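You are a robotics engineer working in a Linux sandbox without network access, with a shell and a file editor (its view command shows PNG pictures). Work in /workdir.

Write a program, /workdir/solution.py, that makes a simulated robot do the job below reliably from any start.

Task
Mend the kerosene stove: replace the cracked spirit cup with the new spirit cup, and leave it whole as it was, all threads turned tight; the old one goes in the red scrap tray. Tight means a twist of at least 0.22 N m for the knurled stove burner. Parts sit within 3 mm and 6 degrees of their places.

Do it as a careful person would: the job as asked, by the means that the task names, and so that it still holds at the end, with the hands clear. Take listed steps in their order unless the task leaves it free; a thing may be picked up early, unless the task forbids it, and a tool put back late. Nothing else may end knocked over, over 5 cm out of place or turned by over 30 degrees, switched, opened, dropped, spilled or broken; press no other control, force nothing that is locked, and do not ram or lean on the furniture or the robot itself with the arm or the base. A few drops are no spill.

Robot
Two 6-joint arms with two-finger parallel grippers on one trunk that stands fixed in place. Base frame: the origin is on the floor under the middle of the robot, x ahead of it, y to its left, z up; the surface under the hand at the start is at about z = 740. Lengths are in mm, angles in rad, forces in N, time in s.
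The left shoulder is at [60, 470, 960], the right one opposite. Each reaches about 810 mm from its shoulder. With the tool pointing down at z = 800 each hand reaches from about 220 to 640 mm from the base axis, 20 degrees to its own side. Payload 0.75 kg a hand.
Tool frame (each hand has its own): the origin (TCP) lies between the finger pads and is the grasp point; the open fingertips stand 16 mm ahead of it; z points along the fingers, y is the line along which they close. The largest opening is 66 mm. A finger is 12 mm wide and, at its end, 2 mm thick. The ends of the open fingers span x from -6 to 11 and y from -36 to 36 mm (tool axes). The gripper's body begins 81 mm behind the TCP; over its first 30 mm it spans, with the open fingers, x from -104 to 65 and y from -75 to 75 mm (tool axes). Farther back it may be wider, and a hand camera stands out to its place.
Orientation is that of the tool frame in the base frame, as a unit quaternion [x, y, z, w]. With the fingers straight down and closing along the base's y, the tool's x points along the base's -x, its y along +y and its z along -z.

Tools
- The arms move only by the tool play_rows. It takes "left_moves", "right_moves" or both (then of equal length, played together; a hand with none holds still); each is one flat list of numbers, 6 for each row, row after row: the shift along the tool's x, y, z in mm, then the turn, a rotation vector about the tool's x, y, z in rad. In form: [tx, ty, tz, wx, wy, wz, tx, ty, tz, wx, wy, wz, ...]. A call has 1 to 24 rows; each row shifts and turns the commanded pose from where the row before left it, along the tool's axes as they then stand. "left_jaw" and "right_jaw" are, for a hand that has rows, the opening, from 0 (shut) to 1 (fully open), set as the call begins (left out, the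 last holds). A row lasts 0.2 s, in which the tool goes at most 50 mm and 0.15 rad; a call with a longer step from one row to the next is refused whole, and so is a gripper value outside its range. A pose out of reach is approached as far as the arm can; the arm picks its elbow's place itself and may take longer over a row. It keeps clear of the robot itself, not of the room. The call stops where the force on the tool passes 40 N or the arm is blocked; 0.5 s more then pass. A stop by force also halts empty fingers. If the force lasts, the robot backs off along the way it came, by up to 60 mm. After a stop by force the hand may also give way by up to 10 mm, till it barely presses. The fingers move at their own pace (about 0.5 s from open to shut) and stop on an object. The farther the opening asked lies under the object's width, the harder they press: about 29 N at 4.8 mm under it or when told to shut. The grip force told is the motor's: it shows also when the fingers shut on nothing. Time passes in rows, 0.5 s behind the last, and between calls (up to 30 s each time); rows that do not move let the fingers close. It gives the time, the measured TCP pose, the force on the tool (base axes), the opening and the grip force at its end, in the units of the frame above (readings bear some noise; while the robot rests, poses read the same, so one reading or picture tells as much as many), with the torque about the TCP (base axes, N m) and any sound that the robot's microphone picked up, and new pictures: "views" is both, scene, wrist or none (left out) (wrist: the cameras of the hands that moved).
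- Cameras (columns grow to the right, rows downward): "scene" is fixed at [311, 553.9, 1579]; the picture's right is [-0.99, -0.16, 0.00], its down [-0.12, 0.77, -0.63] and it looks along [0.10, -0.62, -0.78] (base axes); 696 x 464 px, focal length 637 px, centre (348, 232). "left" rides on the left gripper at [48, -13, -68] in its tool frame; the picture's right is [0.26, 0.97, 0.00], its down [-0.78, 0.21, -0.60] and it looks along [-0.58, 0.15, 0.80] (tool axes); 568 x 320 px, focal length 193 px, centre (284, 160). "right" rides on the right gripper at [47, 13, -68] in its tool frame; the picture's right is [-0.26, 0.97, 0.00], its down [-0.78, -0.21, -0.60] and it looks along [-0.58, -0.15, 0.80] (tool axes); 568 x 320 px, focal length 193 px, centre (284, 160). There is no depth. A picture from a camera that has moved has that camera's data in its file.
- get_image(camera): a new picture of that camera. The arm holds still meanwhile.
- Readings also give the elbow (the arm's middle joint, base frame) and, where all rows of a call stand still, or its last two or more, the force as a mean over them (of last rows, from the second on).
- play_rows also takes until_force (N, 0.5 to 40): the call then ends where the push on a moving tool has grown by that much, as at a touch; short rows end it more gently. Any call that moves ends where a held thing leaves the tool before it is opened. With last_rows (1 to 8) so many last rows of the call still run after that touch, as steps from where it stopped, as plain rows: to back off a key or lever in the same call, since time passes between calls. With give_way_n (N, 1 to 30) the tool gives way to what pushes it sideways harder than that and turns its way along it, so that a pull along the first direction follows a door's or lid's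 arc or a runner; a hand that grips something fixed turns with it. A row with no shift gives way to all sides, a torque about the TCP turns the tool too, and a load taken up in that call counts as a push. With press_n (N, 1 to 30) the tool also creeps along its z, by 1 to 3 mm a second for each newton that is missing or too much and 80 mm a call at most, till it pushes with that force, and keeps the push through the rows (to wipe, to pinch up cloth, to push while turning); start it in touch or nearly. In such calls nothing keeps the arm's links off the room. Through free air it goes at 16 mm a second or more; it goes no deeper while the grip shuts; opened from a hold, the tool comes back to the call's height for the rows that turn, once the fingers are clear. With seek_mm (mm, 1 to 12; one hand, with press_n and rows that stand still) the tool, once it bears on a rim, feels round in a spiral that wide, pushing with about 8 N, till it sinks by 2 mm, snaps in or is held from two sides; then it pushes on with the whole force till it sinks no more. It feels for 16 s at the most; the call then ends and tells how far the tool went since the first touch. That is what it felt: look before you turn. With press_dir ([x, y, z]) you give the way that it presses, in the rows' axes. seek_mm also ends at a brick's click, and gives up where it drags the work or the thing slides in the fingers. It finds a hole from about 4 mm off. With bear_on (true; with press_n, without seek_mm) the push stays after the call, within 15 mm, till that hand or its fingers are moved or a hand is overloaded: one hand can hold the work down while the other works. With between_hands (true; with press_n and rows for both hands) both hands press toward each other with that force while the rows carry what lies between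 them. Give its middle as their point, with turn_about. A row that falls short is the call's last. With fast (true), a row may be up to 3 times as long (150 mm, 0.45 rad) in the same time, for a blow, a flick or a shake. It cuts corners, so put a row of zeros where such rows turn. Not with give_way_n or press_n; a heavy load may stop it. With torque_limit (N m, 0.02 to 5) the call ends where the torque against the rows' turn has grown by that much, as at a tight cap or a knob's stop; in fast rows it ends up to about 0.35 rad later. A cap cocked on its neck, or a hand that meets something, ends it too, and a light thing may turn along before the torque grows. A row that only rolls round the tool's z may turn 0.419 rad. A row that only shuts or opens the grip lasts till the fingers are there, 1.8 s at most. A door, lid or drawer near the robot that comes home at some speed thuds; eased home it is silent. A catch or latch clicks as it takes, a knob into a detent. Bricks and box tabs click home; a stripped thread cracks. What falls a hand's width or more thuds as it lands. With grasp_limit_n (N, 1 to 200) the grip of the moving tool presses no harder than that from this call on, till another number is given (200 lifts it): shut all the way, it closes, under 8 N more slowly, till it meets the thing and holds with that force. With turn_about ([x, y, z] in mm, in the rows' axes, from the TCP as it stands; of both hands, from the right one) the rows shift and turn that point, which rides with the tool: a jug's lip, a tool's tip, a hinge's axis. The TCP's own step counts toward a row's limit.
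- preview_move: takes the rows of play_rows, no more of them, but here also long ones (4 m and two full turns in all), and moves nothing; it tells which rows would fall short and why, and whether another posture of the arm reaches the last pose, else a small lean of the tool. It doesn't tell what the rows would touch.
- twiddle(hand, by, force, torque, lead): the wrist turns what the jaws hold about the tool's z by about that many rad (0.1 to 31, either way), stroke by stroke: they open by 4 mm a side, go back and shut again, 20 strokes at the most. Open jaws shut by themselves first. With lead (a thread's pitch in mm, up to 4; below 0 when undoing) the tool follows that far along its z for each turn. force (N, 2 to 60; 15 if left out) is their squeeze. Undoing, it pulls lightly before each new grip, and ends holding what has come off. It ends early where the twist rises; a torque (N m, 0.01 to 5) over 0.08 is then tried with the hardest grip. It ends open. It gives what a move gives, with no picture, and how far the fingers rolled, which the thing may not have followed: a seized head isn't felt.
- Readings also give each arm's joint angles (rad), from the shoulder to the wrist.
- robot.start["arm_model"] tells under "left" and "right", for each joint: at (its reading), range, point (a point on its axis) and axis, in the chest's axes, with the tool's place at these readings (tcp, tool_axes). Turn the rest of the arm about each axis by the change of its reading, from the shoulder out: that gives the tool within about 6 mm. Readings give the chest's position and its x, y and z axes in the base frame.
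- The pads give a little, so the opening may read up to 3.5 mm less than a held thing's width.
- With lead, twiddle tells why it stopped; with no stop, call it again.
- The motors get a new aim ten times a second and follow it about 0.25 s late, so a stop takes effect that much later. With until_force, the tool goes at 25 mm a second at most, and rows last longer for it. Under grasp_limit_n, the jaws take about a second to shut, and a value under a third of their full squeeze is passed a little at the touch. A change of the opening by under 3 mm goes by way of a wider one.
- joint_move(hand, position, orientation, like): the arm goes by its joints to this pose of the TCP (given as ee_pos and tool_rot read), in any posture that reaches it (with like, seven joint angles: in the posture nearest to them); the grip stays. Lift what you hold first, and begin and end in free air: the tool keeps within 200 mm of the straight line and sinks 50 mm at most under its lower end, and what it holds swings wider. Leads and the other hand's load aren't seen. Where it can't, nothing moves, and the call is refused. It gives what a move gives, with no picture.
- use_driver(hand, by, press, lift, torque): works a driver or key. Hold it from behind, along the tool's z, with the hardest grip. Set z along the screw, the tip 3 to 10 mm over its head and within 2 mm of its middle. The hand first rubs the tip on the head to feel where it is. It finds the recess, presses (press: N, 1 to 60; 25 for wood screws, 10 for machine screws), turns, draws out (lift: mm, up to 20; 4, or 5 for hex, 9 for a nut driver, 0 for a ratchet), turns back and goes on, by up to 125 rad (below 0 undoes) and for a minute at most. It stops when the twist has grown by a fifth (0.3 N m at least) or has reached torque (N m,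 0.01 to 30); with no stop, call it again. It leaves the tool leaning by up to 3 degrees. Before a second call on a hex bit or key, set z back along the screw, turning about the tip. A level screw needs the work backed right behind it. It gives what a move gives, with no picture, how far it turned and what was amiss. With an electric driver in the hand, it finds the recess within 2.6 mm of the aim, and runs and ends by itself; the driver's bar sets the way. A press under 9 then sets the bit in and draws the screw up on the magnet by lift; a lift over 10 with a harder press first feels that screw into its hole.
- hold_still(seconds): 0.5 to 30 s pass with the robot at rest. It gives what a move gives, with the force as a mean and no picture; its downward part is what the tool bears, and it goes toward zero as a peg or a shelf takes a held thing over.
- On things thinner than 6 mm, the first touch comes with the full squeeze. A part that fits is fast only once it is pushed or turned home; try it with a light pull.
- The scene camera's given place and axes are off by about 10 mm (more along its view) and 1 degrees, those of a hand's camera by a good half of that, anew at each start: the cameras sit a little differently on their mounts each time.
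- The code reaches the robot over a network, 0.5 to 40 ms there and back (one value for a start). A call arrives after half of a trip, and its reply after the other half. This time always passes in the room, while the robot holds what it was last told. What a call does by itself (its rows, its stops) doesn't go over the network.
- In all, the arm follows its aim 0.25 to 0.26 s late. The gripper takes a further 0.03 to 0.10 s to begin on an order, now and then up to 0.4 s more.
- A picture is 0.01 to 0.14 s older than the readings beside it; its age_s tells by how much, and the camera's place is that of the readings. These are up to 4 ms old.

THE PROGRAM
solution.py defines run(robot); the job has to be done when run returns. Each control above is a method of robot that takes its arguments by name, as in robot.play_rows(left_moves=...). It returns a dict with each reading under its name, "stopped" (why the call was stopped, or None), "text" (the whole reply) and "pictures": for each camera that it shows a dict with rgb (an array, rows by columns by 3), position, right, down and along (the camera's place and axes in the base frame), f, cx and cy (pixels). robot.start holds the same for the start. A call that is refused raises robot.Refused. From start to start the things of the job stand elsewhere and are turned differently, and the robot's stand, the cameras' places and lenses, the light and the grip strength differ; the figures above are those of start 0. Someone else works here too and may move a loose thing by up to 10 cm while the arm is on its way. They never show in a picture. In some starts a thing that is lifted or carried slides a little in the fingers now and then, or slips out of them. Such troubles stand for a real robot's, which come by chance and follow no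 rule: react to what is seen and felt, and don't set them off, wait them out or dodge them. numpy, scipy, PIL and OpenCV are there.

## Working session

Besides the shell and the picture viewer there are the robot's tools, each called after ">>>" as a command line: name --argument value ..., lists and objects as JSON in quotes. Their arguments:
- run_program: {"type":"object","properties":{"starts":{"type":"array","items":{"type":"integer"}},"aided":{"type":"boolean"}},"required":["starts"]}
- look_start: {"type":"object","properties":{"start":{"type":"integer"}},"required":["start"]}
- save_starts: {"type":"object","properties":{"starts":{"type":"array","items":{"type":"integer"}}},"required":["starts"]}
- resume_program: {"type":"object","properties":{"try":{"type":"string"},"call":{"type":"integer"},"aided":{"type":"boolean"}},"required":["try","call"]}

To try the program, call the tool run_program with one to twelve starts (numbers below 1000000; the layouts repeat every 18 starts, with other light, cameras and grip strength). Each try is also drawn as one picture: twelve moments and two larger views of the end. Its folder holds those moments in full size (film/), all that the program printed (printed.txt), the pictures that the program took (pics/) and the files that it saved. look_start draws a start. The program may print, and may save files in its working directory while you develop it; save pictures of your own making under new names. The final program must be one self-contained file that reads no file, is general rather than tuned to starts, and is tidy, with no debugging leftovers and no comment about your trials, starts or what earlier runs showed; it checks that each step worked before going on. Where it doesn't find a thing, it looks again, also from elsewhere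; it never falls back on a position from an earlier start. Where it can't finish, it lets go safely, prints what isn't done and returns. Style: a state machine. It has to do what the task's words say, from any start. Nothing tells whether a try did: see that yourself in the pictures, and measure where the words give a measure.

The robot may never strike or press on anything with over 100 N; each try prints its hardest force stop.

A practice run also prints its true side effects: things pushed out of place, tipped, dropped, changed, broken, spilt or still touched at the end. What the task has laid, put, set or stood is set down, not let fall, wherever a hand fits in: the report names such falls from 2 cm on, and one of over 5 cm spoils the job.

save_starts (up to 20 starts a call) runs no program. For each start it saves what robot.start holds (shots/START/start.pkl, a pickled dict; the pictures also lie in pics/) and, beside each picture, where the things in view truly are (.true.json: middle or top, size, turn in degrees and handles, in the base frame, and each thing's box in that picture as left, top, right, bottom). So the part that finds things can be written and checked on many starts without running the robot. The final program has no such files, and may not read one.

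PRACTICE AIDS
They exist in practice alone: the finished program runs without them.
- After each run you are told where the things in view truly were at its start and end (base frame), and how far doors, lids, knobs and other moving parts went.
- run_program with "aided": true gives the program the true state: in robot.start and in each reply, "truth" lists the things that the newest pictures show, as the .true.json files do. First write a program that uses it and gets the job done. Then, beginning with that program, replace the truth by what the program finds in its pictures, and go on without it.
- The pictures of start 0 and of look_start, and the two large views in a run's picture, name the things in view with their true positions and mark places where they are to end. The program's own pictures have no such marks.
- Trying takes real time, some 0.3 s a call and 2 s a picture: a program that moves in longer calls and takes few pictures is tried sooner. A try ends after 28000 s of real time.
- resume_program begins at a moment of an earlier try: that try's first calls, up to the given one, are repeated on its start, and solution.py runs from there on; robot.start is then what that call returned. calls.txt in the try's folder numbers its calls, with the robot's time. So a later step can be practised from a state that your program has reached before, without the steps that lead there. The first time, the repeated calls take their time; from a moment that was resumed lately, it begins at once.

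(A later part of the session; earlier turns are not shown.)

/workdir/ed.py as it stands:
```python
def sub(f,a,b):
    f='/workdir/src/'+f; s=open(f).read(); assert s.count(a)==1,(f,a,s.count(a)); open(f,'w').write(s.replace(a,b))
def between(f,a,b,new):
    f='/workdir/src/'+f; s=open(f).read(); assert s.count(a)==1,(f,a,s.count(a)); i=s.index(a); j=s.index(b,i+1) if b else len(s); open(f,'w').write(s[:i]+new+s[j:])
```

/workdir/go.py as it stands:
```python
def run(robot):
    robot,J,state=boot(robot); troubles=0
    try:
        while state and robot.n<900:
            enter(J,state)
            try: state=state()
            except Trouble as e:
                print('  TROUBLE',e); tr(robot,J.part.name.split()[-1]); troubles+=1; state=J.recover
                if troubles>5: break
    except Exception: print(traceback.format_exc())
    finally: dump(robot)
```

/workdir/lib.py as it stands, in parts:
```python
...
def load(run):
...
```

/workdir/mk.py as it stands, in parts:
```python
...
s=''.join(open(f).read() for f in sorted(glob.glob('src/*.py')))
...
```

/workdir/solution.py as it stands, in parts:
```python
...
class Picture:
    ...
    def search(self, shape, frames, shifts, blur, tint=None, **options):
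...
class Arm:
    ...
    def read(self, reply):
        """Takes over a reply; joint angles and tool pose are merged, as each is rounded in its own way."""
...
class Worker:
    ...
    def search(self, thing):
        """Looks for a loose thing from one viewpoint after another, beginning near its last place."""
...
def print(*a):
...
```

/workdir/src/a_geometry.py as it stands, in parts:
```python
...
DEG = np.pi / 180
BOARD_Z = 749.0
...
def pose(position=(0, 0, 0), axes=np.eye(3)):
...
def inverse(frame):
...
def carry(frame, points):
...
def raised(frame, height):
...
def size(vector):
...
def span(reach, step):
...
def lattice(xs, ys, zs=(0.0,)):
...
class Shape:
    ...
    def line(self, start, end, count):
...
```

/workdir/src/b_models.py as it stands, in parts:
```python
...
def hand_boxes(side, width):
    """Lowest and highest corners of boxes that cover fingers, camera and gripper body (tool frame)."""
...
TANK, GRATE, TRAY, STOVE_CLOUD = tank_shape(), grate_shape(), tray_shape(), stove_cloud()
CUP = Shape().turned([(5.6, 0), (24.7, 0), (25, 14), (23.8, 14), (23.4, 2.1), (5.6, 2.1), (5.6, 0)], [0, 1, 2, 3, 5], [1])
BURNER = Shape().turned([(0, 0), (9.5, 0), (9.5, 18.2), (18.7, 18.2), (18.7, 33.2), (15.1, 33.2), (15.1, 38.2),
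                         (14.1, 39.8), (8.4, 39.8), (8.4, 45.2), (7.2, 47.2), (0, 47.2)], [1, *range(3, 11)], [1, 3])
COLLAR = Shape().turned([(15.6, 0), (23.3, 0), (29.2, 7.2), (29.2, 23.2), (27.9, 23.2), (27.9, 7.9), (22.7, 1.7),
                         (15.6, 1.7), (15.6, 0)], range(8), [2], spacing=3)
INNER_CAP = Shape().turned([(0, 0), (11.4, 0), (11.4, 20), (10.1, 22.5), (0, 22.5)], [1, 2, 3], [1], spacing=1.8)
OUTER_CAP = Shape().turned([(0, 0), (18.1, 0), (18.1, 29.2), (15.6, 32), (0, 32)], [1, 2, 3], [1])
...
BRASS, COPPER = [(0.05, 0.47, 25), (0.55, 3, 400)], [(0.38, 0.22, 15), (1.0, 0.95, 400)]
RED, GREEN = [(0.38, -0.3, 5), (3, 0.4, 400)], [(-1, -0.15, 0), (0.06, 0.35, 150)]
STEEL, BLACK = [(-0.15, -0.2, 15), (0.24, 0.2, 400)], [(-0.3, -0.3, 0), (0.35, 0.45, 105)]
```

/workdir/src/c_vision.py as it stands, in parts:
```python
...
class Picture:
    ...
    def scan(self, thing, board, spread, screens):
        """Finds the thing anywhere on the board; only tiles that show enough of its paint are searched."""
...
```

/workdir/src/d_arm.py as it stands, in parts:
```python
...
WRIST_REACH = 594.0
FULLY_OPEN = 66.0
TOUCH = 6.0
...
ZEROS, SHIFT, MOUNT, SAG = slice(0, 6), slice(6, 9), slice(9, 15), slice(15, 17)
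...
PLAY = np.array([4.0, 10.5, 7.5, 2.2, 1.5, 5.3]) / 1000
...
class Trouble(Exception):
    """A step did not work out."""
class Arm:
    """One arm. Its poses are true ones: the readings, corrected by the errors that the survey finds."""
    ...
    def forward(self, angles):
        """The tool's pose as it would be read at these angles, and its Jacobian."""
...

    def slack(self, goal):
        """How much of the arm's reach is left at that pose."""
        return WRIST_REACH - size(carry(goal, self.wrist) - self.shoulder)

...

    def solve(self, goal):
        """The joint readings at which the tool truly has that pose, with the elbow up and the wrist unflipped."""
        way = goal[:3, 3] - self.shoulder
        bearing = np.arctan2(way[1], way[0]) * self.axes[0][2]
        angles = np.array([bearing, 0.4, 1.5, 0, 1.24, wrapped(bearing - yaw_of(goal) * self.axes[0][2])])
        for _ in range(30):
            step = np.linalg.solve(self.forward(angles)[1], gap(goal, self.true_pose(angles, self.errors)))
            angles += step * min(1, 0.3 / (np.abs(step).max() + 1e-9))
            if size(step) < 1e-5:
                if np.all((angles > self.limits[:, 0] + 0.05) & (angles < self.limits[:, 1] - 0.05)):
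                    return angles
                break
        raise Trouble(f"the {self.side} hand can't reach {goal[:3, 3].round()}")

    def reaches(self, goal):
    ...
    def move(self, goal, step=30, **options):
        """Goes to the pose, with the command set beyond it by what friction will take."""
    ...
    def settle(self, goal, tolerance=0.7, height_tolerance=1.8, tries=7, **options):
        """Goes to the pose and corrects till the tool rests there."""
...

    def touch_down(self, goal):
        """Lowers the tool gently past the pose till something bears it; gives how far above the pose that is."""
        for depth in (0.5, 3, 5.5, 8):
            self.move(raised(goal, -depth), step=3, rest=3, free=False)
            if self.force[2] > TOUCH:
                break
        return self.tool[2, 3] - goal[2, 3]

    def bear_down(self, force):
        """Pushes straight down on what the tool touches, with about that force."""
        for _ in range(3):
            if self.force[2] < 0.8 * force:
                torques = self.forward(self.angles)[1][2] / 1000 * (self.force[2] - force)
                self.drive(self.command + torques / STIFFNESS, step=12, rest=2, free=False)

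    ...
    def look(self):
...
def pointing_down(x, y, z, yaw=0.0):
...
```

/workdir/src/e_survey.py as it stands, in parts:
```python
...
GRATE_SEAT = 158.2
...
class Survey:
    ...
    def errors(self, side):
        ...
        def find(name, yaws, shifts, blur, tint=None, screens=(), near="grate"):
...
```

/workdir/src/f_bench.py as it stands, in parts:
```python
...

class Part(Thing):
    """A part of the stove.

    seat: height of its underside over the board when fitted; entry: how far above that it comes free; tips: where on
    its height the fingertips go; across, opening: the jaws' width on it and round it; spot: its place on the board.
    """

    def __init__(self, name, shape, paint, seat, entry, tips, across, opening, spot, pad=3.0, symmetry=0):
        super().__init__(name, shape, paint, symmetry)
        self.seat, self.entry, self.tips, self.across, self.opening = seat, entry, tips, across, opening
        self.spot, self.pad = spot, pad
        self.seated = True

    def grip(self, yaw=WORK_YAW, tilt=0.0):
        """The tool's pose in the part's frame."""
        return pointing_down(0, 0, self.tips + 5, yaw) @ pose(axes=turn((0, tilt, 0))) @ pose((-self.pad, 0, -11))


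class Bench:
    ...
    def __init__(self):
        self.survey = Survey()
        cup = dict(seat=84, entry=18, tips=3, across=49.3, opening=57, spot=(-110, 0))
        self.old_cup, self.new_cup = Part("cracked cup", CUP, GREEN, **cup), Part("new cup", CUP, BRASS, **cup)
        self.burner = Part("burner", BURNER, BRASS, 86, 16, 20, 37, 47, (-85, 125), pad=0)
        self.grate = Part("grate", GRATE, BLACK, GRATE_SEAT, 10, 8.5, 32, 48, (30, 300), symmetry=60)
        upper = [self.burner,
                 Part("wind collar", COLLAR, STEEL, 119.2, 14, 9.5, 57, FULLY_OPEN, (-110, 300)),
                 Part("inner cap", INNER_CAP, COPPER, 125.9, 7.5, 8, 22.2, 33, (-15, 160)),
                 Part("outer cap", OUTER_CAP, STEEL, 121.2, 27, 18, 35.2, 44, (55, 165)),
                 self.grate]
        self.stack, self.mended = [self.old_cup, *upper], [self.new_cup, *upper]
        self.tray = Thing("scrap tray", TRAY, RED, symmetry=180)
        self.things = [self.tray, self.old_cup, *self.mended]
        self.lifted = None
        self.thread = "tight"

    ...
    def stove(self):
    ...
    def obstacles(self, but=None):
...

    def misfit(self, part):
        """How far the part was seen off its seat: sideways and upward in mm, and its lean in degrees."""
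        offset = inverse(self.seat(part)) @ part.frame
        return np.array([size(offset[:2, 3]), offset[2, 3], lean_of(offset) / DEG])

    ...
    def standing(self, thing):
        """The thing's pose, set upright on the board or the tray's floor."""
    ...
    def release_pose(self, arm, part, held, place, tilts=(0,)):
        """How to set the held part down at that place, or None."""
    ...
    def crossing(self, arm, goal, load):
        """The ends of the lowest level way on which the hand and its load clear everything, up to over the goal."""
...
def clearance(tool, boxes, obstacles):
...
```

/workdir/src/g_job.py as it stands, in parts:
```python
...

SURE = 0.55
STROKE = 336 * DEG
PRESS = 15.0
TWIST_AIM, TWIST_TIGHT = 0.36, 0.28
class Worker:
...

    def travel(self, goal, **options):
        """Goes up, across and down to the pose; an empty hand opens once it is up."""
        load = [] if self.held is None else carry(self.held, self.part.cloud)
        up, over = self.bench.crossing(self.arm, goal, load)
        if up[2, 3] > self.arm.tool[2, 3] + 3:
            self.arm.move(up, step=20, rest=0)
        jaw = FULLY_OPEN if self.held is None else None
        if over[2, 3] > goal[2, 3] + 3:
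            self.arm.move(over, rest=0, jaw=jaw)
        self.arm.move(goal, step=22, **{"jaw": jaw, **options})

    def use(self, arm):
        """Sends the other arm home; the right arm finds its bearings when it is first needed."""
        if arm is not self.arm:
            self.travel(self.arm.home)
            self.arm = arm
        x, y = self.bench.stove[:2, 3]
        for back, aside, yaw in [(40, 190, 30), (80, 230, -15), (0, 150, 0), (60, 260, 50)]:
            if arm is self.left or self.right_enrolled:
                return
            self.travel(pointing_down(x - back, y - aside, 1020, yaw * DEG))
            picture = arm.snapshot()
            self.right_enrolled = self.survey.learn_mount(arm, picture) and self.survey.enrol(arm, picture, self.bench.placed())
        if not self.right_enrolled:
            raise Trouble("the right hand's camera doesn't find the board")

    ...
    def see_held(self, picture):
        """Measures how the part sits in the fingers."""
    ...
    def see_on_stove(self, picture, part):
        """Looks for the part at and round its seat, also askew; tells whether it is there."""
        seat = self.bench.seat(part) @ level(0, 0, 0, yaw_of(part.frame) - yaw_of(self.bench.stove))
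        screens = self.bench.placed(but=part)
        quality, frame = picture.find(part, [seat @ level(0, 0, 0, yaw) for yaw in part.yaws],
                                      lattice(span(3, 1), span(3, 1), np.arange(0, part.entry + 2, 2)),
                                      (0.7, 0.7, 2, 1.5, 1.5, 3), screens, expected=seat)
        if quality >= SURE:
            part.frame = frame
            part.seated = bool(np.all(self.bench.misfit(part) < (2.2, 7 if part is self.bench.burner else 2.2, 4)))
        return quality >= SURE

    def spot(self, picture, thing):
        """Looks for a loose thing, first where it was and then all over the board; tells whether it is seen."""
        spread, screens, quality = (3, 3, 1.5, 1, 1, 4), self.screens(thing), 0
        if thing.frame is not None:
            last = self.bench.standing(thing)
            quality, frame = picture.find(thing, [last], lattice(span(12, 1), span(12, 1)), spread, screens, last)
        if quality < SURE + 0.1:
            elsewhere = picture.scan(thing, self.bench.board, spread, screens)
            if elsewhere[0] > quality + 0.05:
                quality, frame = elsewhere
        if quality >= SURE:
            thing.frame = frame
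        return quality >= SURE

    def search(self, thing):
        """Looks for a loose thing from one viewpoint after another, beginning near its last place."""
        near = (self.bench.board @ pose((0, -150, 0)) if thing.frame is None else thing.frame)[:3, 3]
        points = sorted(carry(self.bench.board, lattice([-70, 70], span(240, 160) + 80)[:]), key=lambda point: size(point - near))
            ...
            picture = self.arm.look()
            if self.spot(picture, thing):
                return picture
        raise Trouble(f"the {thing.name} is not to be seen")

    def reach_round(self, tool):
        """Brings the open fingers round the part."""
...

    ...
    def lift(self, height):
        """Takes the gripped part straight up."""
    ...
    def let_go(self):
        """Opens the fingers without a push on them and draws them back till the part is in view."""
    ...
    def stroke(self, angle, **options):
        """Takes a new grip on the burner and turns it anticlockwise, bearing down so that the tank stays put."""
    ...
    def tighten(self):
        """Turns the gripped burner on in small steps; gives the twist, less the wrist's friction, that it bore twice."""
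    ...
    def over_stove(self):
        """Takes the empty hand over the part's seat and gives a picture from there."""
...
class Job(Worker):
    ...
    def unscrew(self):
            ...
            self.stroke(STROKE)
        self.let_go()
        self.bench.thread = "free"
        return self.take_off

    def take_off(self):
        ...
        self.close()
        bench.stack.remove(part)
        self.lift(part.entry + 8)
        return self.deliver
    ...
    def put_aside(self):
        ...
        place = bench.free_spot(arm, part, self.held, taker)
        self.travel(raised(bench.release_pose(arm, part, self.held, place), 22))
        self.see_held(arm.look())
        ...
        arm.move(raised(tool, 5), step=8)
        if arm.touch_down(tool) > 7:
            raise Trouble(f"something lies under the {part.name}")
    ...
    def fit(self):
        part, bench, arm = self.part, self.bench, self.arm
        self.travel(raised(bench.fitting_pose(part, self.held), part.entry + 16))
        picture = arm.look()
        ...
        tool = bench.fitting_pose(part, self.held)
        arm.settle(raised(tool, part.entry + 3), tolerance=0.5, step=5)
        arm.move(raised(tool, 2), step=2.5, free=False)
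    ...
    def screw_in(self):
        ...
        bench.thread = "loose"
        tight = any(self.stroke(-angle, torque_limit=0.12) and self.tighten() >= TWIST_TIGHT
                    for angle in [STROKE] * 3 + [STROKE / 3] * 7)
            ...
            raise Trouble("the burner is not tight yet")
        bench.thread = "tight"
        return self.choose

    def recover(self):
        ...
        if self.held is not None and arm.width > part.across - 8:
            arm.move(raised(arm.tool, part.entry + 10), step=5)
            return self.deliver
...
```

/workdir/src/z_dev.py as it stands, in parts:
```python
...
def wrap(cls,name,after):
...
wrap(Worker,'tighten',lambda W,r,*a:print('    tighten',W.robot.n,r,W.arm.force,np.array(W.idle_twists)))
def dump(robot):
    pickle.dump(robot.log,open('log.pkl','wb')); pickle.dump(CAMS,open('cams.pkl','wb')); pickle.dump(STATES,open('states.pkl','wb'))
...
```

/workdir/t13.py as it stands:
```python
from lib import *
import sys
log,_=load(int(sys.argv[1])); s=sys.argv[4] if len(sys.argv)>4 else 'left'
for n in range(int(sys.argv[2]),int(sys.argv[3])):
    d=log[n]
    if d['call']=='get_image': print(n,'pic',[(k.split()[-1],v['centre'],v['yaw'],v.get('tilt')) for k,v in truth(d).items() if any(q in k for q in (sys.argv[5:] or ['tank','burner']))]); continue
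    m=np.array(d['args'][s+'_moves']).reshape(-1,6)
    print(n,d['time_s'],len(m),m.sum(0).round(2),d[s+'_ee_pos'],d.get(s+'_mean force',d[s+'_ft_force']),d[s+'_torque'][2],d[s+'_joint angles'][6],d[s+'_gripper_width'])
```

>>> run_program --starts '[2,12]'

```text
start 2: the program ran to its end; ended at 917 s after 592 calls; force stops 0; side effects: none; picture: runs/020_start2/film.png
truly, at the start (base frame, mm): new spirit cup middle [318.0, -124.0, 756.0], turned -145.0 degrees; steel wind collar middle [454.0, 80.0, 880.0], turned -90.0 degrees; perforated outer cap middle [454.0, 80.0, 886.0], turned -90.0 degrees; black pan grate middle [454.0, 80.0, 915.0], turned -90.0 degrees; knurled stove burner middle [454.0, 80.0, 859.0], turned -90.0 degrees; cracked spirit cup middle [454.0, 80.0, 840.0], turned -90.0 degrees; kero scrap top [494.0, -110.0, 753.0], turned -90.0 degrees; brass stove tank middle [458.0, 68.0, 833.0], turned -90.0 degrees; kerosene stove board middle [429.0, 80.0, 750.0], turned -90.0 degrees; red scrap tray middle [494.0, -110.0, 763.0], turned -90.0 degrees
truly, at the end (base frame, mm): new spirit cup middle [457.0, 110.0, 840.0], turned -173.0 degrees; steel wind collar middle [457.0, 110.0, 880.0], turned -118.0 degrees; perforated outer cap middle [457.0, 110.0, 886.0], turned -178.0 degrees; black pan grate middle [457.0, 110.0, 915.0], turned -119.0 degrees; knurled stove burner middle [457.0, 110.0, 859.0], turned 119.0 degrees; cracked spirit cup middle [497.0, -109.0, 760.0], turned -42.0 degrees; kero scrap top [494.0, -110.0, 753.0], turned -90.0 degrees

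start 12: the program ran to its end; ended at 405 s after 266 calls; force stops 0; side effects: none; picture: runs/020_start12/film.png
truly, at the start (base frame, mm): new spirit cup middle [288.0, -96.0, 756.0], turned 47.0 degrees; steel wind collar middle [404.0, 30.0, 880.0], turned -90.0 degrees; perforated outer cap middle [404.0, 30.0, 886.0], turned -90.0 degrees; black pan grate middle [404.0, 30.0, 915.0], turned -90.0 degrees; knurled stove burner middle [404.0, 30.0, 859.0], turned -90.0 degrees; cracked spirit cup middle [404.0, 30.0, 840.0], turned -90.0 degrees; kero scrap top [444.0, -160.0, 753.0], turned -90.0 degrees; brass stove tank middle [409.0, 18.0, 833.0], turned -90.0 degrees; kerosene stove board middle [379.0, 30.0, 750.0], turned -90.0 degrees; red scrap tray middle [444.0, -160.0, 763.0], turned -90.0 degrees
truly, at the end (base frame, mm): new spirit cup middle [288.0, -96.0, 756.0], turned 47.0 degrees; steel wind collar middle [269.0, 337.0, 760.0], turned -89.0 degrees; copper inner cap middle [360.0, 186.0, 760.0], turned -59.0 degrees; perforated outer cap middle [437.0, 194.0, 765.0], turned -74.0 degrees; black pan grate middle [402.0, 320.0, 757.0], turned -90.0 degrees; knurled stove burner middle [295.0, 157.0, 772.0], turned -117.0 degrees; cracked spirit cup middle [458.0, -163.0, 760.0], turned 97.0 degrees; kero scrap top [457.0, -160.0, 753.0], turned -91.0 degrees; brass stove tank middle [408.0, 20.0, 833.0], turned -90.0 degrees; kerosene stove board middle [379.0, 30.0, 750.0], turned -90.0 degrees; red scrap tray middle [457.0, -160.0, 763.0], turned -91.0 degrees
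```

```bash
cd /workdir; ls -l --time-style=full-iso runs/02*/solution.py | awk '{print $7,$9}'; cat > brief.py <<'E'
import sys,glob,re
for r in sys.argv[1:]:
    d=glob.glob(f'/workdir/runs/{int(r):03d}*')[0]; print('==',d); L=open(d+'/dbg.txt').read().splitlines(); out=[]
    for l in L:
        w=l.split()
        if not w: continue
        if w[0].isdigit() and len(w)>2 and w[1].endswith('s'):
            if w[2] not in('choose','deliver'): out.append('\n'+' '.join(w[:4])+':')
        elif w[0]=='find':
            q=float(re.search(r'q (\S+)',l)[1]); out.append('q%.2f'%q if q>.7 else '['+' '.join(w[1:])+']')
        elif w[0]=='learn':
            c=[float(x) for x in re.search(r'\[(.*?)\]',l)[1].split()]
            if w[3]!='True' or c[0]<.62*c[1] or w[2]=='right': out.append('['+' '.join(l.split('cam')[0].split())+']')
        elif w[0]=='touch': out.append('touch '+w[2])
        elif w[0]=='close': out.append('w'+w[2])
        elif w[0] in('settle','lift'): pass
        else: out.append('\n'+l[:230]+'\n')
    print(' '.join(out).replace('\n \n','\n'))
E
python3 brief.py 20 21
```

```text
00:05:55.752113028 runs/020_start12/solution.py
00:05:55.582485737 runs/020_start2/solution.py
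== /workdir/runs/020_start12

0 0s survey_bench None: 
3 7s look_round None: [9 scrap tray 57 q 0.55 [ 440.7 -137.4 749.5] lean 0.9 yaw -0.1] [9 new cup 8 q 0.64 [ 280.9 -102.5 749.1] lean 0.7 yaw -0.0] 
9 22s take_off grate: q0.78 w31.0 
24 44s put_aside grate: q0.83 touch 1.4 q0.85 
35 59s take_off outer: q0.74 w34.6 
43 74s put_aside outer: q0.85 touch 0.6 q0.92 
53 86s take_off inner: q0.79 w21.8 
65 102s put_aside inner: q0.90 touch 0.7 q0.90 
76 116s take_off wind: q0.84 w56.2 
88 132s put_aside wind: q0.80 touch 1.5 q0.81 
98 146s unscrew burner: w36.8 w36.4 w36.6 w36.6 
140 224s take_off burner: [143 burner 1 q 0.59 [398.1 24.7 841.2] lean 2.2 yaw -0.7] w36.8 
149 239s put_aside burner: q0.83 touch 1.0 [160 burner 1 q 0.70 [290. 152.7 749.9] lean 0.4 yaw 74.6] 
160 255s take_off cracked: [164 cracked cup 1 q 0.65 [397.5 25.7 833. ] lean 0.5 yaw -0.7] w48.4 
173 273s scrap cracked: 
173 273s put_aside cracked: q0.83 touch 1.0 q0.76 
184 288s pick_up cracked: [learn 189 right True [55 55 66 79] [397.18 25.83 -0.4 ]] [192 cracked cup 1 q 0.16 [271.1 39.7 749.1] lean 0.5 yaw -60.4] q0.78 
192 308s pick_up cracked: [197 cracked cup 1 q 0.07 [278.8 43.2 749. ] lean 0.3 yaw 0.0] q0.78 
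197 319s pick_up cracked: q0.78 w48.8 
216 340s scrap cracked: q0.78 [220 scrap tray 1 q 0.70 [ 445.5 -150.6 746.9] lean 0.7 yaw -0.6] 
220 349s scrap cracked: q0.80 q0.85 
223 351s scrap cracked: q0.81 q0.93 touch 1.1 [234 cracked cup 1 q 0.70 [ 449.7 -167.6 751.9] lean 0.3 yaw -114.5] 
234 364s pick_up new: 
  TROUBLE the right hand can't reach [ 427. -176. 1080.]
234 364s recover new: 
237 368s locate new: q0.95 
240 373s pick_up new: 
  TROUBLE the left hand can't reach [ 247.  -15. 1080.]
242 296s recover new: 
245 382s locate new: q0.94 
248 387s pick_up new: 
  TROUBLE the left hand can't reach [ 261.  -51. 1010.]
248 387s recover new: 
251 391s locate new: q0.93 
254 393s pick_up new: 
  TROUBLE the left hand can't reach [ 262.  -51. 1008.]
254 393s recover new: 
257 396s locate new: q0.87 
260 399s pick_up new: 
  TROUBLE the left hand can't reach [ 260.  -49. 1014.]
260 399s recover new: 
263 403s locate new: q0.83 
266 405s pick_up new: 
  TROUBLE the left hand can't reach [ 262.  -52. 1008.]
Traceback (most recent call last):
  File "/workdir/brief.py", line 3, in <module>
    d=glob.glob(f'/workdir/runs/{int(r):03d}*')[0]; print('==',d); L=open(d+'/dbg.txt').read().splitlines(); out=[]
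      ~~~~~~~~~~~~~~~~~~~~~~~~~~~~~~~~~~~~~~~~~^^^
IndexError: list index out of range
```

```bash
cd /workdir && ls -l --time-style=full-iso --time=ctime runs/020*/dbg.txt runs/020*/film.png runs/020*/pics/004*png | awk '{print $7,$9}'; sed -i 's/^for r in sys.argv\[1:\]:/for d in [d for r in sys.argv[1:] for d in sorted(glob.glob(f"\/workdir\/runs\/{r}"))]:/; s/d=glob.glob(f.\/workdir\/runs\/{int(r):03d}\*.)\[0\]; //' brief.py; python3 brief.py 020_start2
```

```text
00:16:33.867113542 runs/020_start12/dbg.txt
00:17:04.663114840 runs/020_start12/film.png
00:06:06.789172843 runs/020_start12/pics/004_left.png
00:30:44.132466770 runs/020_start2/dbg.txt
00:31:35.043151552 runs/020_start2/film.png
00:06:07.409077256 runs/020_start2/pics/004_left.png
== /workdir/runs/020_start2

0 0s survey_bench None: 
3 8s look_round None: [learn 5 left False [149 355 86 168 49 51] [450.28 76.01 -3.23]] q0.93 [11 new cup 7 q 0.42 [ 315.4 -120.3 749.9] lean 0.1 yaw 0.0] [14 new cup 7 q 0.00 [437.3 49.1 749. ] lean 0.0 yaw -0.0] [16 new cup 7 q 0.49 [ 313.4 -132.9 749.1] lean 0.1 yaw 0.0] [18 new cup 6 q 0.00 [447.3 41.6 749. ] lean 0.0 yaw -0.0] [20 new cup 7 q 0.00 [439.8 49.1 749. ] lean 0.0 yaw -0.0] q0.86 
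23 47s take_off grate: q0.83 w31.2 
32 64s put_aside grate: q0.82 touch -1.2 q0.87 
44 80s take_off outer: q0.86 w34.5 
55 98s put_aside outer: q0.96 touch -1.2 q0.95 
67 113s take_off inner: q0.93 w21.8 
83 132s put_aside inner: q0.84 touch -1.2 q1.00 
95 148s take_off wind: q0.90 w56.2 
107 164s put_aside wind: q0.91 touch -1.2 q0.91 
118 179s unscrew burner: w36.7 w36.9 w36.9 w36.9 
169 266s take_off burner: q0.79 w36.9 
180 284s put_aside burner: q0.88 touch 0.3 q0.75 
192 306s take_off cracked: [learn 196 left False [ 58 186 29 30] [449.37 77.57 0. ]] [202 cracked cup 1 q 0.62 [455.5 106.4 832.5] lean 0.9 yaw -0.4] w48.5 
212 337s scrap cracked: 
212 337s put_aside cracked: q0.79 touch 1.7 q0.74 
223 353s pick_up cracked: [learn 228 right True [46 46 39 52] [454.63 105.84 -28.7 ]] q0.79 w48.2 
242 389s scrap cracked: q0.83 q0.94 touch 0.2 q0.78 
256 410s pick_up new: [259 new cup 1 q 0.03 [ 313.9 -128.8 749. ] lean 0.0 yaw -0.0] [259 new cup 2 q 0.65 [ 333.6 -195. 745.8] lean 0.2 yaw -0.0] 
259 413s pick_up new: q0.86 w48.8 
273 428s put_aside new: q0.95 touch 0.2 q0.84 
286 450s pick_up new: q0.74 w48.8 
300 479s fit new: q0.77 touch -0.1 
317 506s locate new: q0.83 
321 509s pick_up burner: q0.71 w36.5 
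333 528s fit burner: q0.80 touch 12.7 
  TROUBLE the burner doesn't go down on its seat
347 548s recover burner: 
348 551s fit burner: q0.85 touch 4.7 
361 569s locate burner: q0.80 
363 570s take_off burner: q0.78 w36.5 
371 581s fit burner: q0.84 touch 4.7 
387 600s locate burner: q0.79 
389 601s screw_in burner: w36.6 w36.7 w36.6 w36.5 
   STOP 422 stopped in row 17 (left hand): the torque grew by the amount asked; the commanded pose is now the measured one
    tighten 431 0.36 [-3.53  2.75 18.62] [0.05 0.08 0.07 0.09 0.09 0.08 0.07 0.11]
 q0.80 
436 694s pick_up wind: q0.84 w56.1 
448 710s fit wind: q0.87 touch 0.1 
464 734s locate wind: q0.90 
467 736s pick_up inner: q0.84 w21.4 
478 754s fit inner: q0.87 
  TROUBLE something keeps the left hand from its place
491 773s recover inner: 
492 774s fit inner: q0.89 touch -0.1 
506 791s locate inner: q0.96 
509 793s pick_up outer: q0.75 w34.6 
521 810s put_aside outer: q0.81 touch -0.9 q0.91 
533 826s pick_up outer: q0.84 w34.6 
542 837s fit outer: q0.83 touch -0.1 
557 863s locate outer: q0.92 
560 864s pick_up grate: q0.83 w31.2 
567 880s fit grate: q0.78 touch 0.3 
585 906s locate grate: [learn 587 left True [ 84 167 54 61] [452.6 107.21 -28.71]] q0.83 
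587 907s inspect grate: q0.79 q0.89 
590 911s report cracked:
```

```bash
cd /workdir && sed -i "s/log,_=load(int(sys.argv\[1\]))/log,_=load(sys.argv[1])/" t13.py; sed -n '/^169 /,/^212 /p;/^333 .*fit/,/^389 /p' runs/020_start2/dbg.txt; python3 t13.py 020_start2 179 197; grep -A3 '^184 .*pick\|^192 ' runs/020_start12/dbg.txt; python3 -c "
from lib import *
print(load(19)[0][0]['arm_model']['left']['range'],load(19)[0][0]['arm_model']['right']['range'])"
```

```text
169 266s take_off burner
    learn 172 left True [156 182  37  38] [449.37  77.57   0.  ] cam [-0.1 -0.1 -0.  -0.   0.   0. ]
    find 172 burner 1 q 0.79 [449.   77.9 841.1] lean 0.2 yaw -0.4
    settle 174 [-0.1 -0.3 -0.8 -0.1 -0.  -0.3]
    settle 178 [ 0.4 -0.1  1.8 -0.1 -0.1  0. ]
    close 179 36.9 33.0
    lift 180 36.9 [ 0.2  0.6 -4.8]
180 284s deliver burner
180 284s put_aside burner
    find 184 burner 29 q 0.88 [-1.2  0.4 35. ] lean 0.7 yaw -29.6
    touch 188 0.3 [-1.9  1.8 -0.3  0.4  0.4 -0.1] [-0.9 -0.2  8.7]
    find 192 burner 1 q 0.75 [342.9 204.1 749.1] lean 0.3 yaw 74.7
192 306s choose burner
192 306s take_off cracked cup
    learn 196 left False [ 58 186  29  30] [449.37  77.57   0.  ] cam [ 0.  0.  0. -0.  0.  0.]
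    learn 199 left True [169 222  58  58] [454.7  106.09 -28.72] cam [-0.1 -0.1  0.  -0.   0.  -0. ]
    learn 202 left True [141 162  56  58] [454.59 105.85 -28.7 ] cam [ 0.   0.1  0.  -0.   0.   0. ]
    find 202 cracked cup 1 q 0.62 [455.5 106.4 832.5] lean 0.9 yaw -0.4
    settle 203 [ 1.1  0.5  1.6 -0.1  0.   0.2]
    settle 210 [ 0.3 -0.4  1.4  0.1 -0.2 -0.1]
    close 211 48.5 32.6
    lift 212 48.5 [ 0.6 -0.6 -3.5]
212 337s deliver cracked cup
333 528s fit burner
    find 337 burner 29 q 0.80 [ 0.5  0.2 35. ] lean 0.4 yaw -20.1
    learn 337 left True [118 138  36  36] [454.51 106.18 -28.67] cam [-0.1  0.   0.  -0.   0.  -0. ]
    settle 345 [ 0.3 -0.   0.4 -0.  -0.  -0.2]
    touch 347 12.7 [ -1.5   1.8 -12.7   0.8   0.7   0.3] [-0.8  0.7  9.4]
  TROUBLE the burner doesn't go down on its seat
347 548s recover burner
348 551s deliver burner
348 551s fit burner
    find 351 burner 29 q 0.85 [ 1.4  0.2 34.9] lean 1.9 yaw -20.1
    learn 351 left True [130 154  36  37] [454.55 106.13 -28.66] cam [-0.1  0.1 -0.  -0.  -0.  -0. ]
    settle 355 [-0.4  0.1 -1.2  0.1  0.1  0.1]
    touch 358 4.7 [-0.2  0.4 -4.7  0.4  0.4 -0.1] [ 2.3 -2.3 10.3]
361 569s locate burner
    learn 363 left True [170 216  58  60] [454.35 106.82 -28.67] cam [ 0.  -0.  -0.1 -0.1 -0.1 -0. ]
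    find 363 burner 1 q 0.80 [454.4 106.7 842. ] lean 0.9 yaw -38.5
363 570s choose burner
363 570s take_off burner
    learn 366 left True [164 194  60  62] [454.31 106.96 -28.72] cam [-0.1  0.  -0.1 -0.   0.   0. ]
    find 366 burner 1 q 0.78 [454.5 106.7 840.1] lean 0.4 yaw -38.5
    settle 368 [ 0.1  0.3  1.4 -0.1 -0.   0.1]
    settle 369 [ 0.1  0.5 -0.3 -0.1  0.1 -0.1]
    close 370 36.5 32.7
    lift 371 36.5 [ 1.2 -0.4 -4.3]
371 581s deliver burner
371 581s fit burner
    find 375 burner 29 q 0.84 [-0.4  0.4 35.8] lean 0.6 yaw -20.2
    learn 375 left True [127 146  35  35] [453.54 107.22 -28.66] cam [ 0.1 -0.   0.1  0.  -0.  -0. ]
    settle 382 [ 0.1 -0.1  1.7 -0.2  0.1 -0.1]
    touch 384 4.7 [-0.5  1.1 -4.7  0.4  0.2  0.2] [-1.1  1.   7.9]
387 600s locate burner
    learn 389 left True [164 212  60  62] [453.68 106.89 -28.21] cam [-0.1  0.1 -0.1 -0.   0.   0. ]
    find 389 burner 1 q 0.79 [454.1 106.7 839.9] lean 0.4 yaw -38.7
389 601s choose burner
179 281.6 2 [0. 0. 0. 0. 0. 0.] [451.9, 79.9, 875.3] [-5.27, 5.26, 0.72] 0.02 0.213 36.9
180 284.1 10 [ -1.85  -0.13 -35.72   0.    -0.02   0.  ] [451.7, 80.8, 894.2] [0.2, 0.6, -4.8] 0.0 0.213 36.9
181 285.6 4 [  3.25   2.42 -78.81   0.     0.    -0.01] [449.2, 83.7, 978.9] [-1.8, 2.2, -4.3] -0.01 0.215 36.9
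182 289.1 15 [123.19 -75.22   8.65  -0.01   0.     1.84] [343.6, 209.6, 973.4] [4.6, -5.0, -0.3] 0.08 -1.655 36.9
183 291.5 9 [ -8.18  -1.89 175.66   0.02  -0.01   0.01] [345.0, 206.3, 805.3] [0.8, -0.5, 2.3] -0.04 -1.655 36.9
184 pic []
185 297.4 24 [ 0.84  0.26 16.26  0.01  0.   -3.03] [340.9, 206.7, 786.5] [-0.2, -0.1, 1.5] -0.12 1.351 36.9
186 298.4 2 [-0.02  0.06  0.68 -0.    0.   -0.13] [340.6, 206.8, 786.1] [-0.3, 0.3, 1.2] -0.1 1.478 36.9
187 300.1 6 [-2.19 -7.67  1.02  0.02 -0.    0.01] [343.9, 205.2, 783.4] [-4.03, 3.12, 1.21] 0.07 1.468 36.9
188 301.9 6 [ 2.32  6.2   5.47 -0.02 -0.   -0.  ] [344.9, 204.4, 783.5] [-0.94, -0.16, 8.7] 0.06 1.471 36.9
189 302.6 1 [-0.8  -7.29 -8.86  0.03 -0.    0.  ] [345.0, 204.5, 783.6] [0.6, -0.5, -0.2] -0.02 1.47 36.9
190 303.8 2 [0. 0. 0. 0. 0. 0.] [345.1, 204.6, 783.7] [1.23, -1.48, -2.09] 0.05 1.47 46.9
191 306.1 9 [ -2.97  -4.12 -58.32   0.02  -0.01  -0.01] [345.1, 205.3, 837.5] [0.0, 0.3, -3.8] -0.07 1.471 46.9
192 pic []
193 308.1 6 [  -1.18   -2.07 -116.13    0.     -0.     -0.01] [346.3, 208.6, 952.4] [-0.5, 0.1, -2.8] -0.05 1.477 46.9
194 310.9 11 [ -80.99 -133.32   12.07   -0.03    0.02    1.32] [457.5, 80.2, 952.7] [-8.5, 8.1, -2.0] 0.08 0.22 65.9
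195 312.2 4 [ 2.49 -3.87 52.56  0.01 -0.01  0.02] [453.3, 78.5, 889.3] [8.9, -8.8, -0.9] 0.05 0.209 65.9
196 pic []
184 288s pick_up cracked cup
    learn 189 right True [55 55 66 79] [397.18  25.83  -0.4 ] cam [-0. -0. -0.  0. -0. -0.]
    find 192 cracked cup 1 q 0.16 [271.1  39.7 749.1] lean 0.5 yaw -60.4
    find 192 cracked cup 6 q 0.78 [278.4  44.7 750.2] lean 2.3 yaw 0.0
192 308s pick_up cracked cup
    find 197 cracked cup 1 q 0.07 [278.8  43.2 749. ] lean 0.3 yaw 0.0
    find 197 cracked cup 8 q 0.78 [301.4  63.3 749.6] lean 0.2 yaw -0.0
197 319s pick_up cracked cup
[[-3.05433, 3.05433], [-1.81514, 1.22173], [0.0, 0.0], [0.03491, 3.10669], [-3.05433, 3.05433], [-1.8326, 2.19911], [-3.05433, 3.05433]] [[-3.05433, 3.05433], [-1.81514, 1.22173], [0.0, 0.0], [0.03491, 3.10669], [-3.05433, 3.05433], [-1.8326, 2.19911], [-3.05433, 3.05433]]
```

View /workdir/runs/020_start2/film.png

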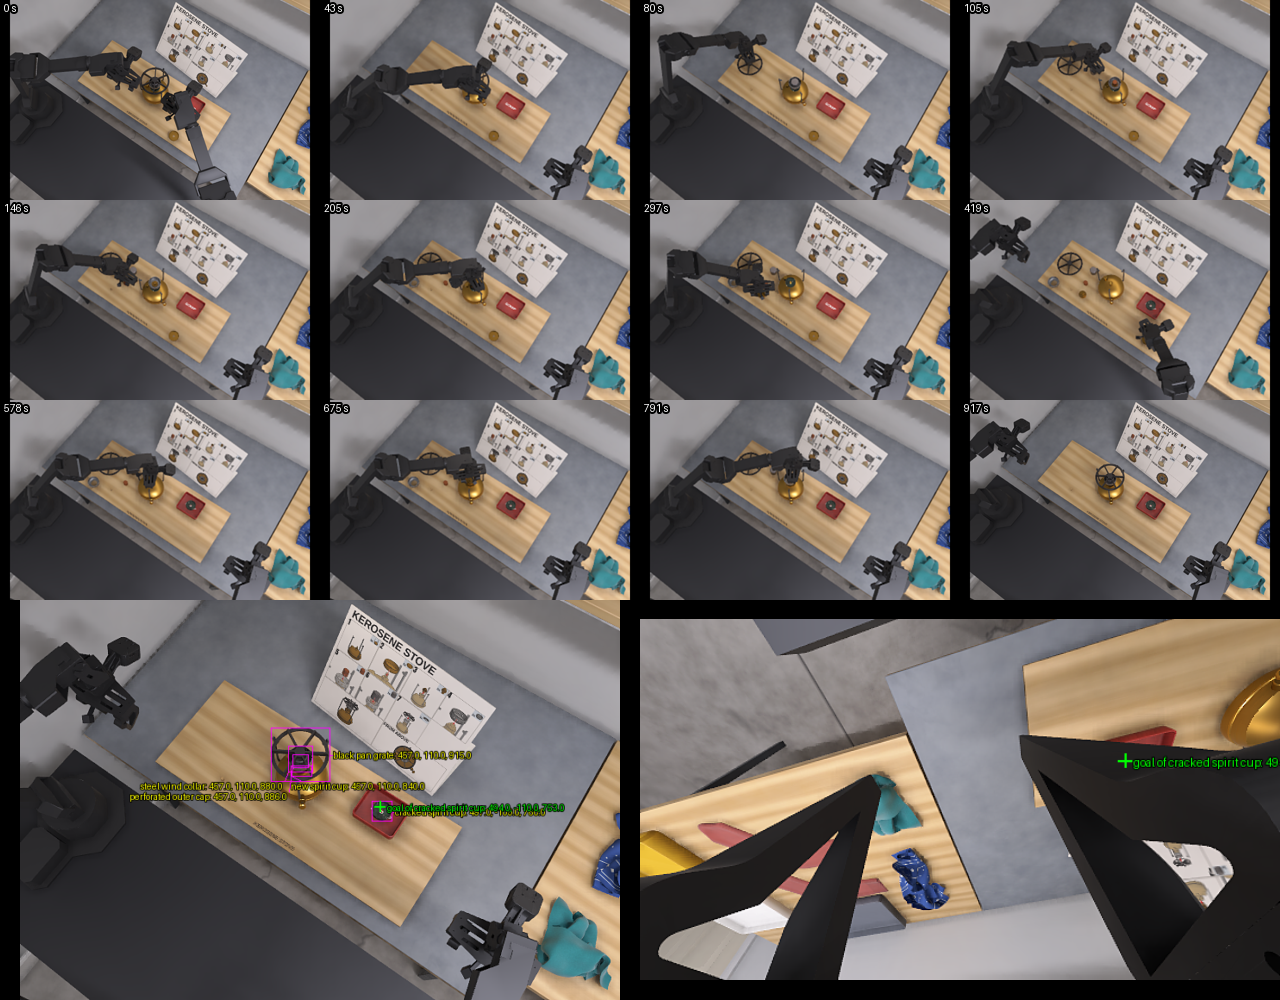

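```bash
cd /workdir && python3 - <<'E'
from ed import *
between('d_arm.py','    def slack(self','    def solve','''    def wrist_way(self, goal):
        """The way from the shoulder to the wrist at that pose."""
        return carry(goal, self.wrist) - self.shoulder - self.errors[SHIFT]

    def slack(self, goal):
        return WRIST_REACH - size(self.wrist_way(goal))

    def drawn_in(self, goal):
        """The pose, shifted level toward the shoulder as far as the reach asks."""
        inward = self.wrist_way(goal) * [-1, -1, 0]
        for distance in range(0, 400, 4):
            nearer = pose(inward * distance / size(inward)) @ goal
            if self.slack(nearer) > 0 and self.reaches(nearer):
                return nearer
        return goal

''')
between('d_arm.py','    def touch_down(self','    def bear_down','''    def sink(self, z):
        """Lowers the tool to that height or till something bears it; the shoulder alone keeps it best on its line."""
        for _ in range(7):
            height, command = self.tool[2, 3], self.command.copy()
            if height < z + 1:
                return
            command[1] = max(command[1], self.angles[1] - self.droop[1] + PLAY[1]) - 5 / self.forward(self.angles)[1][2, 1]
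            self.drive(command, step=5, rest=2, free=False)
            if self.force[2] > TOUCH and self.tool[2, 3] > height - 1.5:
                return

    def touch_down(self, goal):
        """Lowers the tool gently past the pose till something bears it; gives how far above the pose that is."""
        self.move(raised(goal, 1), step=3, free=False)
        self.sink(goal[2, 3] - 8)
        return self.tool[2, 3] - goal[2, 3]

''')
between('f_bench.py','class Part(Thing):','    def grip(self','''class Part(Thing):
    """A part of the stove.

    seat: height of its underside over the board when fitted; entry, clear: how far above that its close fit begins
    and it comes free; tips: where on its height the fingertips go; across, opening: the jaws' width on it and round
    it; spot: where on the board it is put aside; pad: where on the fingers' breadth its axis goes.
    """

    def __init__(self, name, shape, paint, seat, entry, clear, tips, across, opening, spot, pad=3.0, symmetry=0):
        super().__init__(name, shape, paint, symmetry)
        self.seat, self.entry, self.clear, self.tips = seat, entry, clear, tips
        self.across, self.opening, self.spot, self.pad = across, opening, spot, pad
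        self.seated = True

''')
between('f_bench.py','        cup = dict(','        self.stack, self.mended','''        cup = dict(seat=84, entry=17.8, clear=18, tips=3, across=49, opening=57, spot=(-110, 0))
        self.old_cup, self.new_cup = Part("cracked cup", CUP, GREEN, **cup), Part("new cup", CUP, BRASS, **cup)
        upper = [Part("burner", BURNER, BRASS, seat=86, entry=15.8, clear=16, tips=20, across=37, opening=47,
                      spot=(-90, 135), pad=0),
                 Part("wind collar", COLLAR, STEEL, seat=119.2, entry=6.6, clear=14, tips=9.5, across=56.5,
                      opening=FULLY_OPEN, spot=(-110, 300)),
                 Part("inner cap", INNER_CAP, COPPER, seat=125.9, entry=7.3, clear=8, tips=8, across=22, opening=33,
                      spot=(-15, 165)),
                 Part("outer cap", OUTER_CAP, STEEL, seat=121.2, entry=4.6, clear=27, tips=18, across=34.7, opening=44,
                      spot=(55, 165)),
                 Part("grate", GRATE, BLACK, seat=GRATE_SEAT, entry=10.3, clear=11, tips=8.5, across=32, opening=48,
                      spot=(30, 300), symmetry=60)]
        self.burner, self.grate = upper[0], upper[-1]
''')
sub('g_job.py','self.lift(part.entry + 8)','self.lift(part.clear + 8)')
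sub('g_job.py','part.entry + 16))','part.clear + 16))')
sub('g_job.py','raised(arm.tool, part.entry + 10)','raised(arm.tool, part.clear + 10)')
between('g_job.py','''        arm.settle(raised(tool, part.entry + 3)''','''        self.let_go()
        return self.locate

    def screw_in''','''        arm.settle(raised(tool, part.entry + 3), tolerance=0.55, step=5)
        arm.sink(tool[2, 3] + part.entry - 4.5)
        caught = arm.tool[2, 3] > tool[2, 3] + part.entry - 3
        if caught or arm.touch_down(tool) > (8 if part is bench.burner else 2.5):
            raise Trouble(f"the {part.name} doesn't go down on its seat")
''')
between('g_job.py','''        self.travel(raised(bench.release_pose(arm, part, self.held, place), 22))''','''        if arm.touch_down(tool) > 7''','''        target = bench.release_pose(arm, part, self.held, place) @ self.held
        self.travel(raised(target @ inverse(self.held), 22))
        self.see_held(arm.look())
        tool = target @ inverse(self.held)
''')
sub('g_job.py','(2.2, 7 if part is self.bench.burner else 2.2, 4)','(2.6, 9 if part is self.bench.burner else 2.6, 3.5)')
between('g_job.py','    def spot(self','    def reach_round','''    def spot(self, picture, thing, least=SURE):
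        """Looks for a loose thing, first where it was and then all over the board; tells whether it is seen."""
        spread, screens, quality = (3, 3, 1.5, 1, 1, 4), self.screens(thing), 0
        if thing.frame is not None:
            last = self.bench.standing(thing)
            quality, frame = picture.find(thing, [last], lattice(span(12, 1), span(12, 1)), spread, screens, last)
        if quality < 0.8:
            elsewhere = picture.scan(thing, self.bench.board, spread, screens)
            if elsewhere[0] > quality + 0.05:
                quality, frame = elsewhere
        if quality >= least:
            thing.frame = frame
        return quality >= least

    def look_at(self, point, height, yaw):
        self.travel(pointing_down(*point[:2], BOARD_Z + height, yaw * DEG) @ pose((0.3 * height - 28, 0, 0)), stay_up=True)
        return self.arm.look()

    def search(self, thing):
        """Looks for a loose thing from one viewpoint after another, and from close by at whatever resembles it."""
        near = (self.bench.board @ pose((-60, -150, 0)) if thing.frame is None else thing.frame)[:3, 3]
        points = carry(self.bench.board, lattice([-80, 70], [-270, -110, 110, 270]))
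        for number, point in enumerate([near, *sorted(points, key=lambda point: size(point - near))]):
            yaw = (0, -60, 60)[number % 3]
            if self.spot(self.look_at(point, 250, yaw), thing, LIKELY):
                picture = self.look_at(thing.frame[:3, 3], 120, yaw)
                if self.spot(picture, thing):
                    return picture
        raise Trouble(f"the {thing.name} is not to be seen")

''')
sub('g_job.py','SURE = 0.55\n','SURE, LIKELY = 0.55, 0.38\n')
sub('g_job.py','            self.spot(picture, thing)\n        return self.choose','            self.spot(picture, thing, LIKELY)\n        return self.choose')
between('g_job.py','    def travel(self','    def use(self','''    def travel(self, goal, stay_up=False):
        """Goes up, across and down to the pose; an empty hand opens once it is up."""
        load = [] if self.held is None else carry(self.held, self.part.cloud)
        up, over = self.bench.crossing(self.arm, goal, load)
        if up[2, 3] > self.arm.tool[2, 3] + 3:
            self.arm.move(up, step=20, rest=0)
        while stay_up and self.bench.room(self.arm, self.arm.drawn_in(goal)) < 20:
            goal = raised(goal, 10)
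        jaw = FULLY_OPEN if self.held is None else None
        if over[2, 3] > goal[2, 3] + 3:
            self.arm.move(over, rest=0, jaw=jaw)
        self.arm.move(goal, step=22, jaw=jaw)

''')
sub('f_bench.py','''    def misfit(self''','''    def room(self, arm, tool):
        return clearance(tool, hand_boxes(arm.side, FULLY_OPEN), self.obstacles())

    def misfit(self''')
between('g_job.py','''        tight = any(self.stroke''','''        bench.thread = "tight"
        return self.choose''','''        for strokes, angle in enumerate([STROKE] * 3 + [STROKE / 3] * 7):
            if self.stroke(-angle, torque_limit=0.12) and self.tighten() >= TWIST_TIGHT:
                break
        else:
            raise Trouble("the burner is not tight yet")
        self.let_go()
        if not self.see_on_stove(self.over_stove(), part):
            raise Trouble("the burner is not to be seen on the stove")
        if strokes < 2 and bench.misfit(part)[1] > 2.5:
            print("The burner has caught before the end of its thread.")
            return self.unscrew
''')
sub('z_dev.py','def dump(robot):','''DRIVES=[]
_drive=Arm.drive
def drive(s,command,step,rest=1,free=True,**k):
    import sys
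    a,c,d=s.angles.copy(),s.command.copy(),s.droop.copy(); _drive(s,command,step,rest,free,**k)
    DRIVES.append(dict(n=s.robot.n,side=s.side,by=sys._getframe(1).f_code.co_name,a0=a,c0=c,d0=d,a1=s.angles.copy(),c1=s.command.copy(),free=free,rest=rest,step=step,F=s.force,T=s.reply[s.side+'_torque']))
Arm.drive=drive
wrap(Arm,'sink',lambda A,r,z:print('    sink',A.robot.n,'%.1f'%(A.tool[2,3]-z),A.force.round(1)))
def dump(robot):
    pickle.dump(DRIVES,open('drives.pkl','wb'))''')
E
sed -i "s/in('settle','lift')/in('settle','lift','sink')/" brief.py
python3 mk.py go.py
```

```text
(no output)
```

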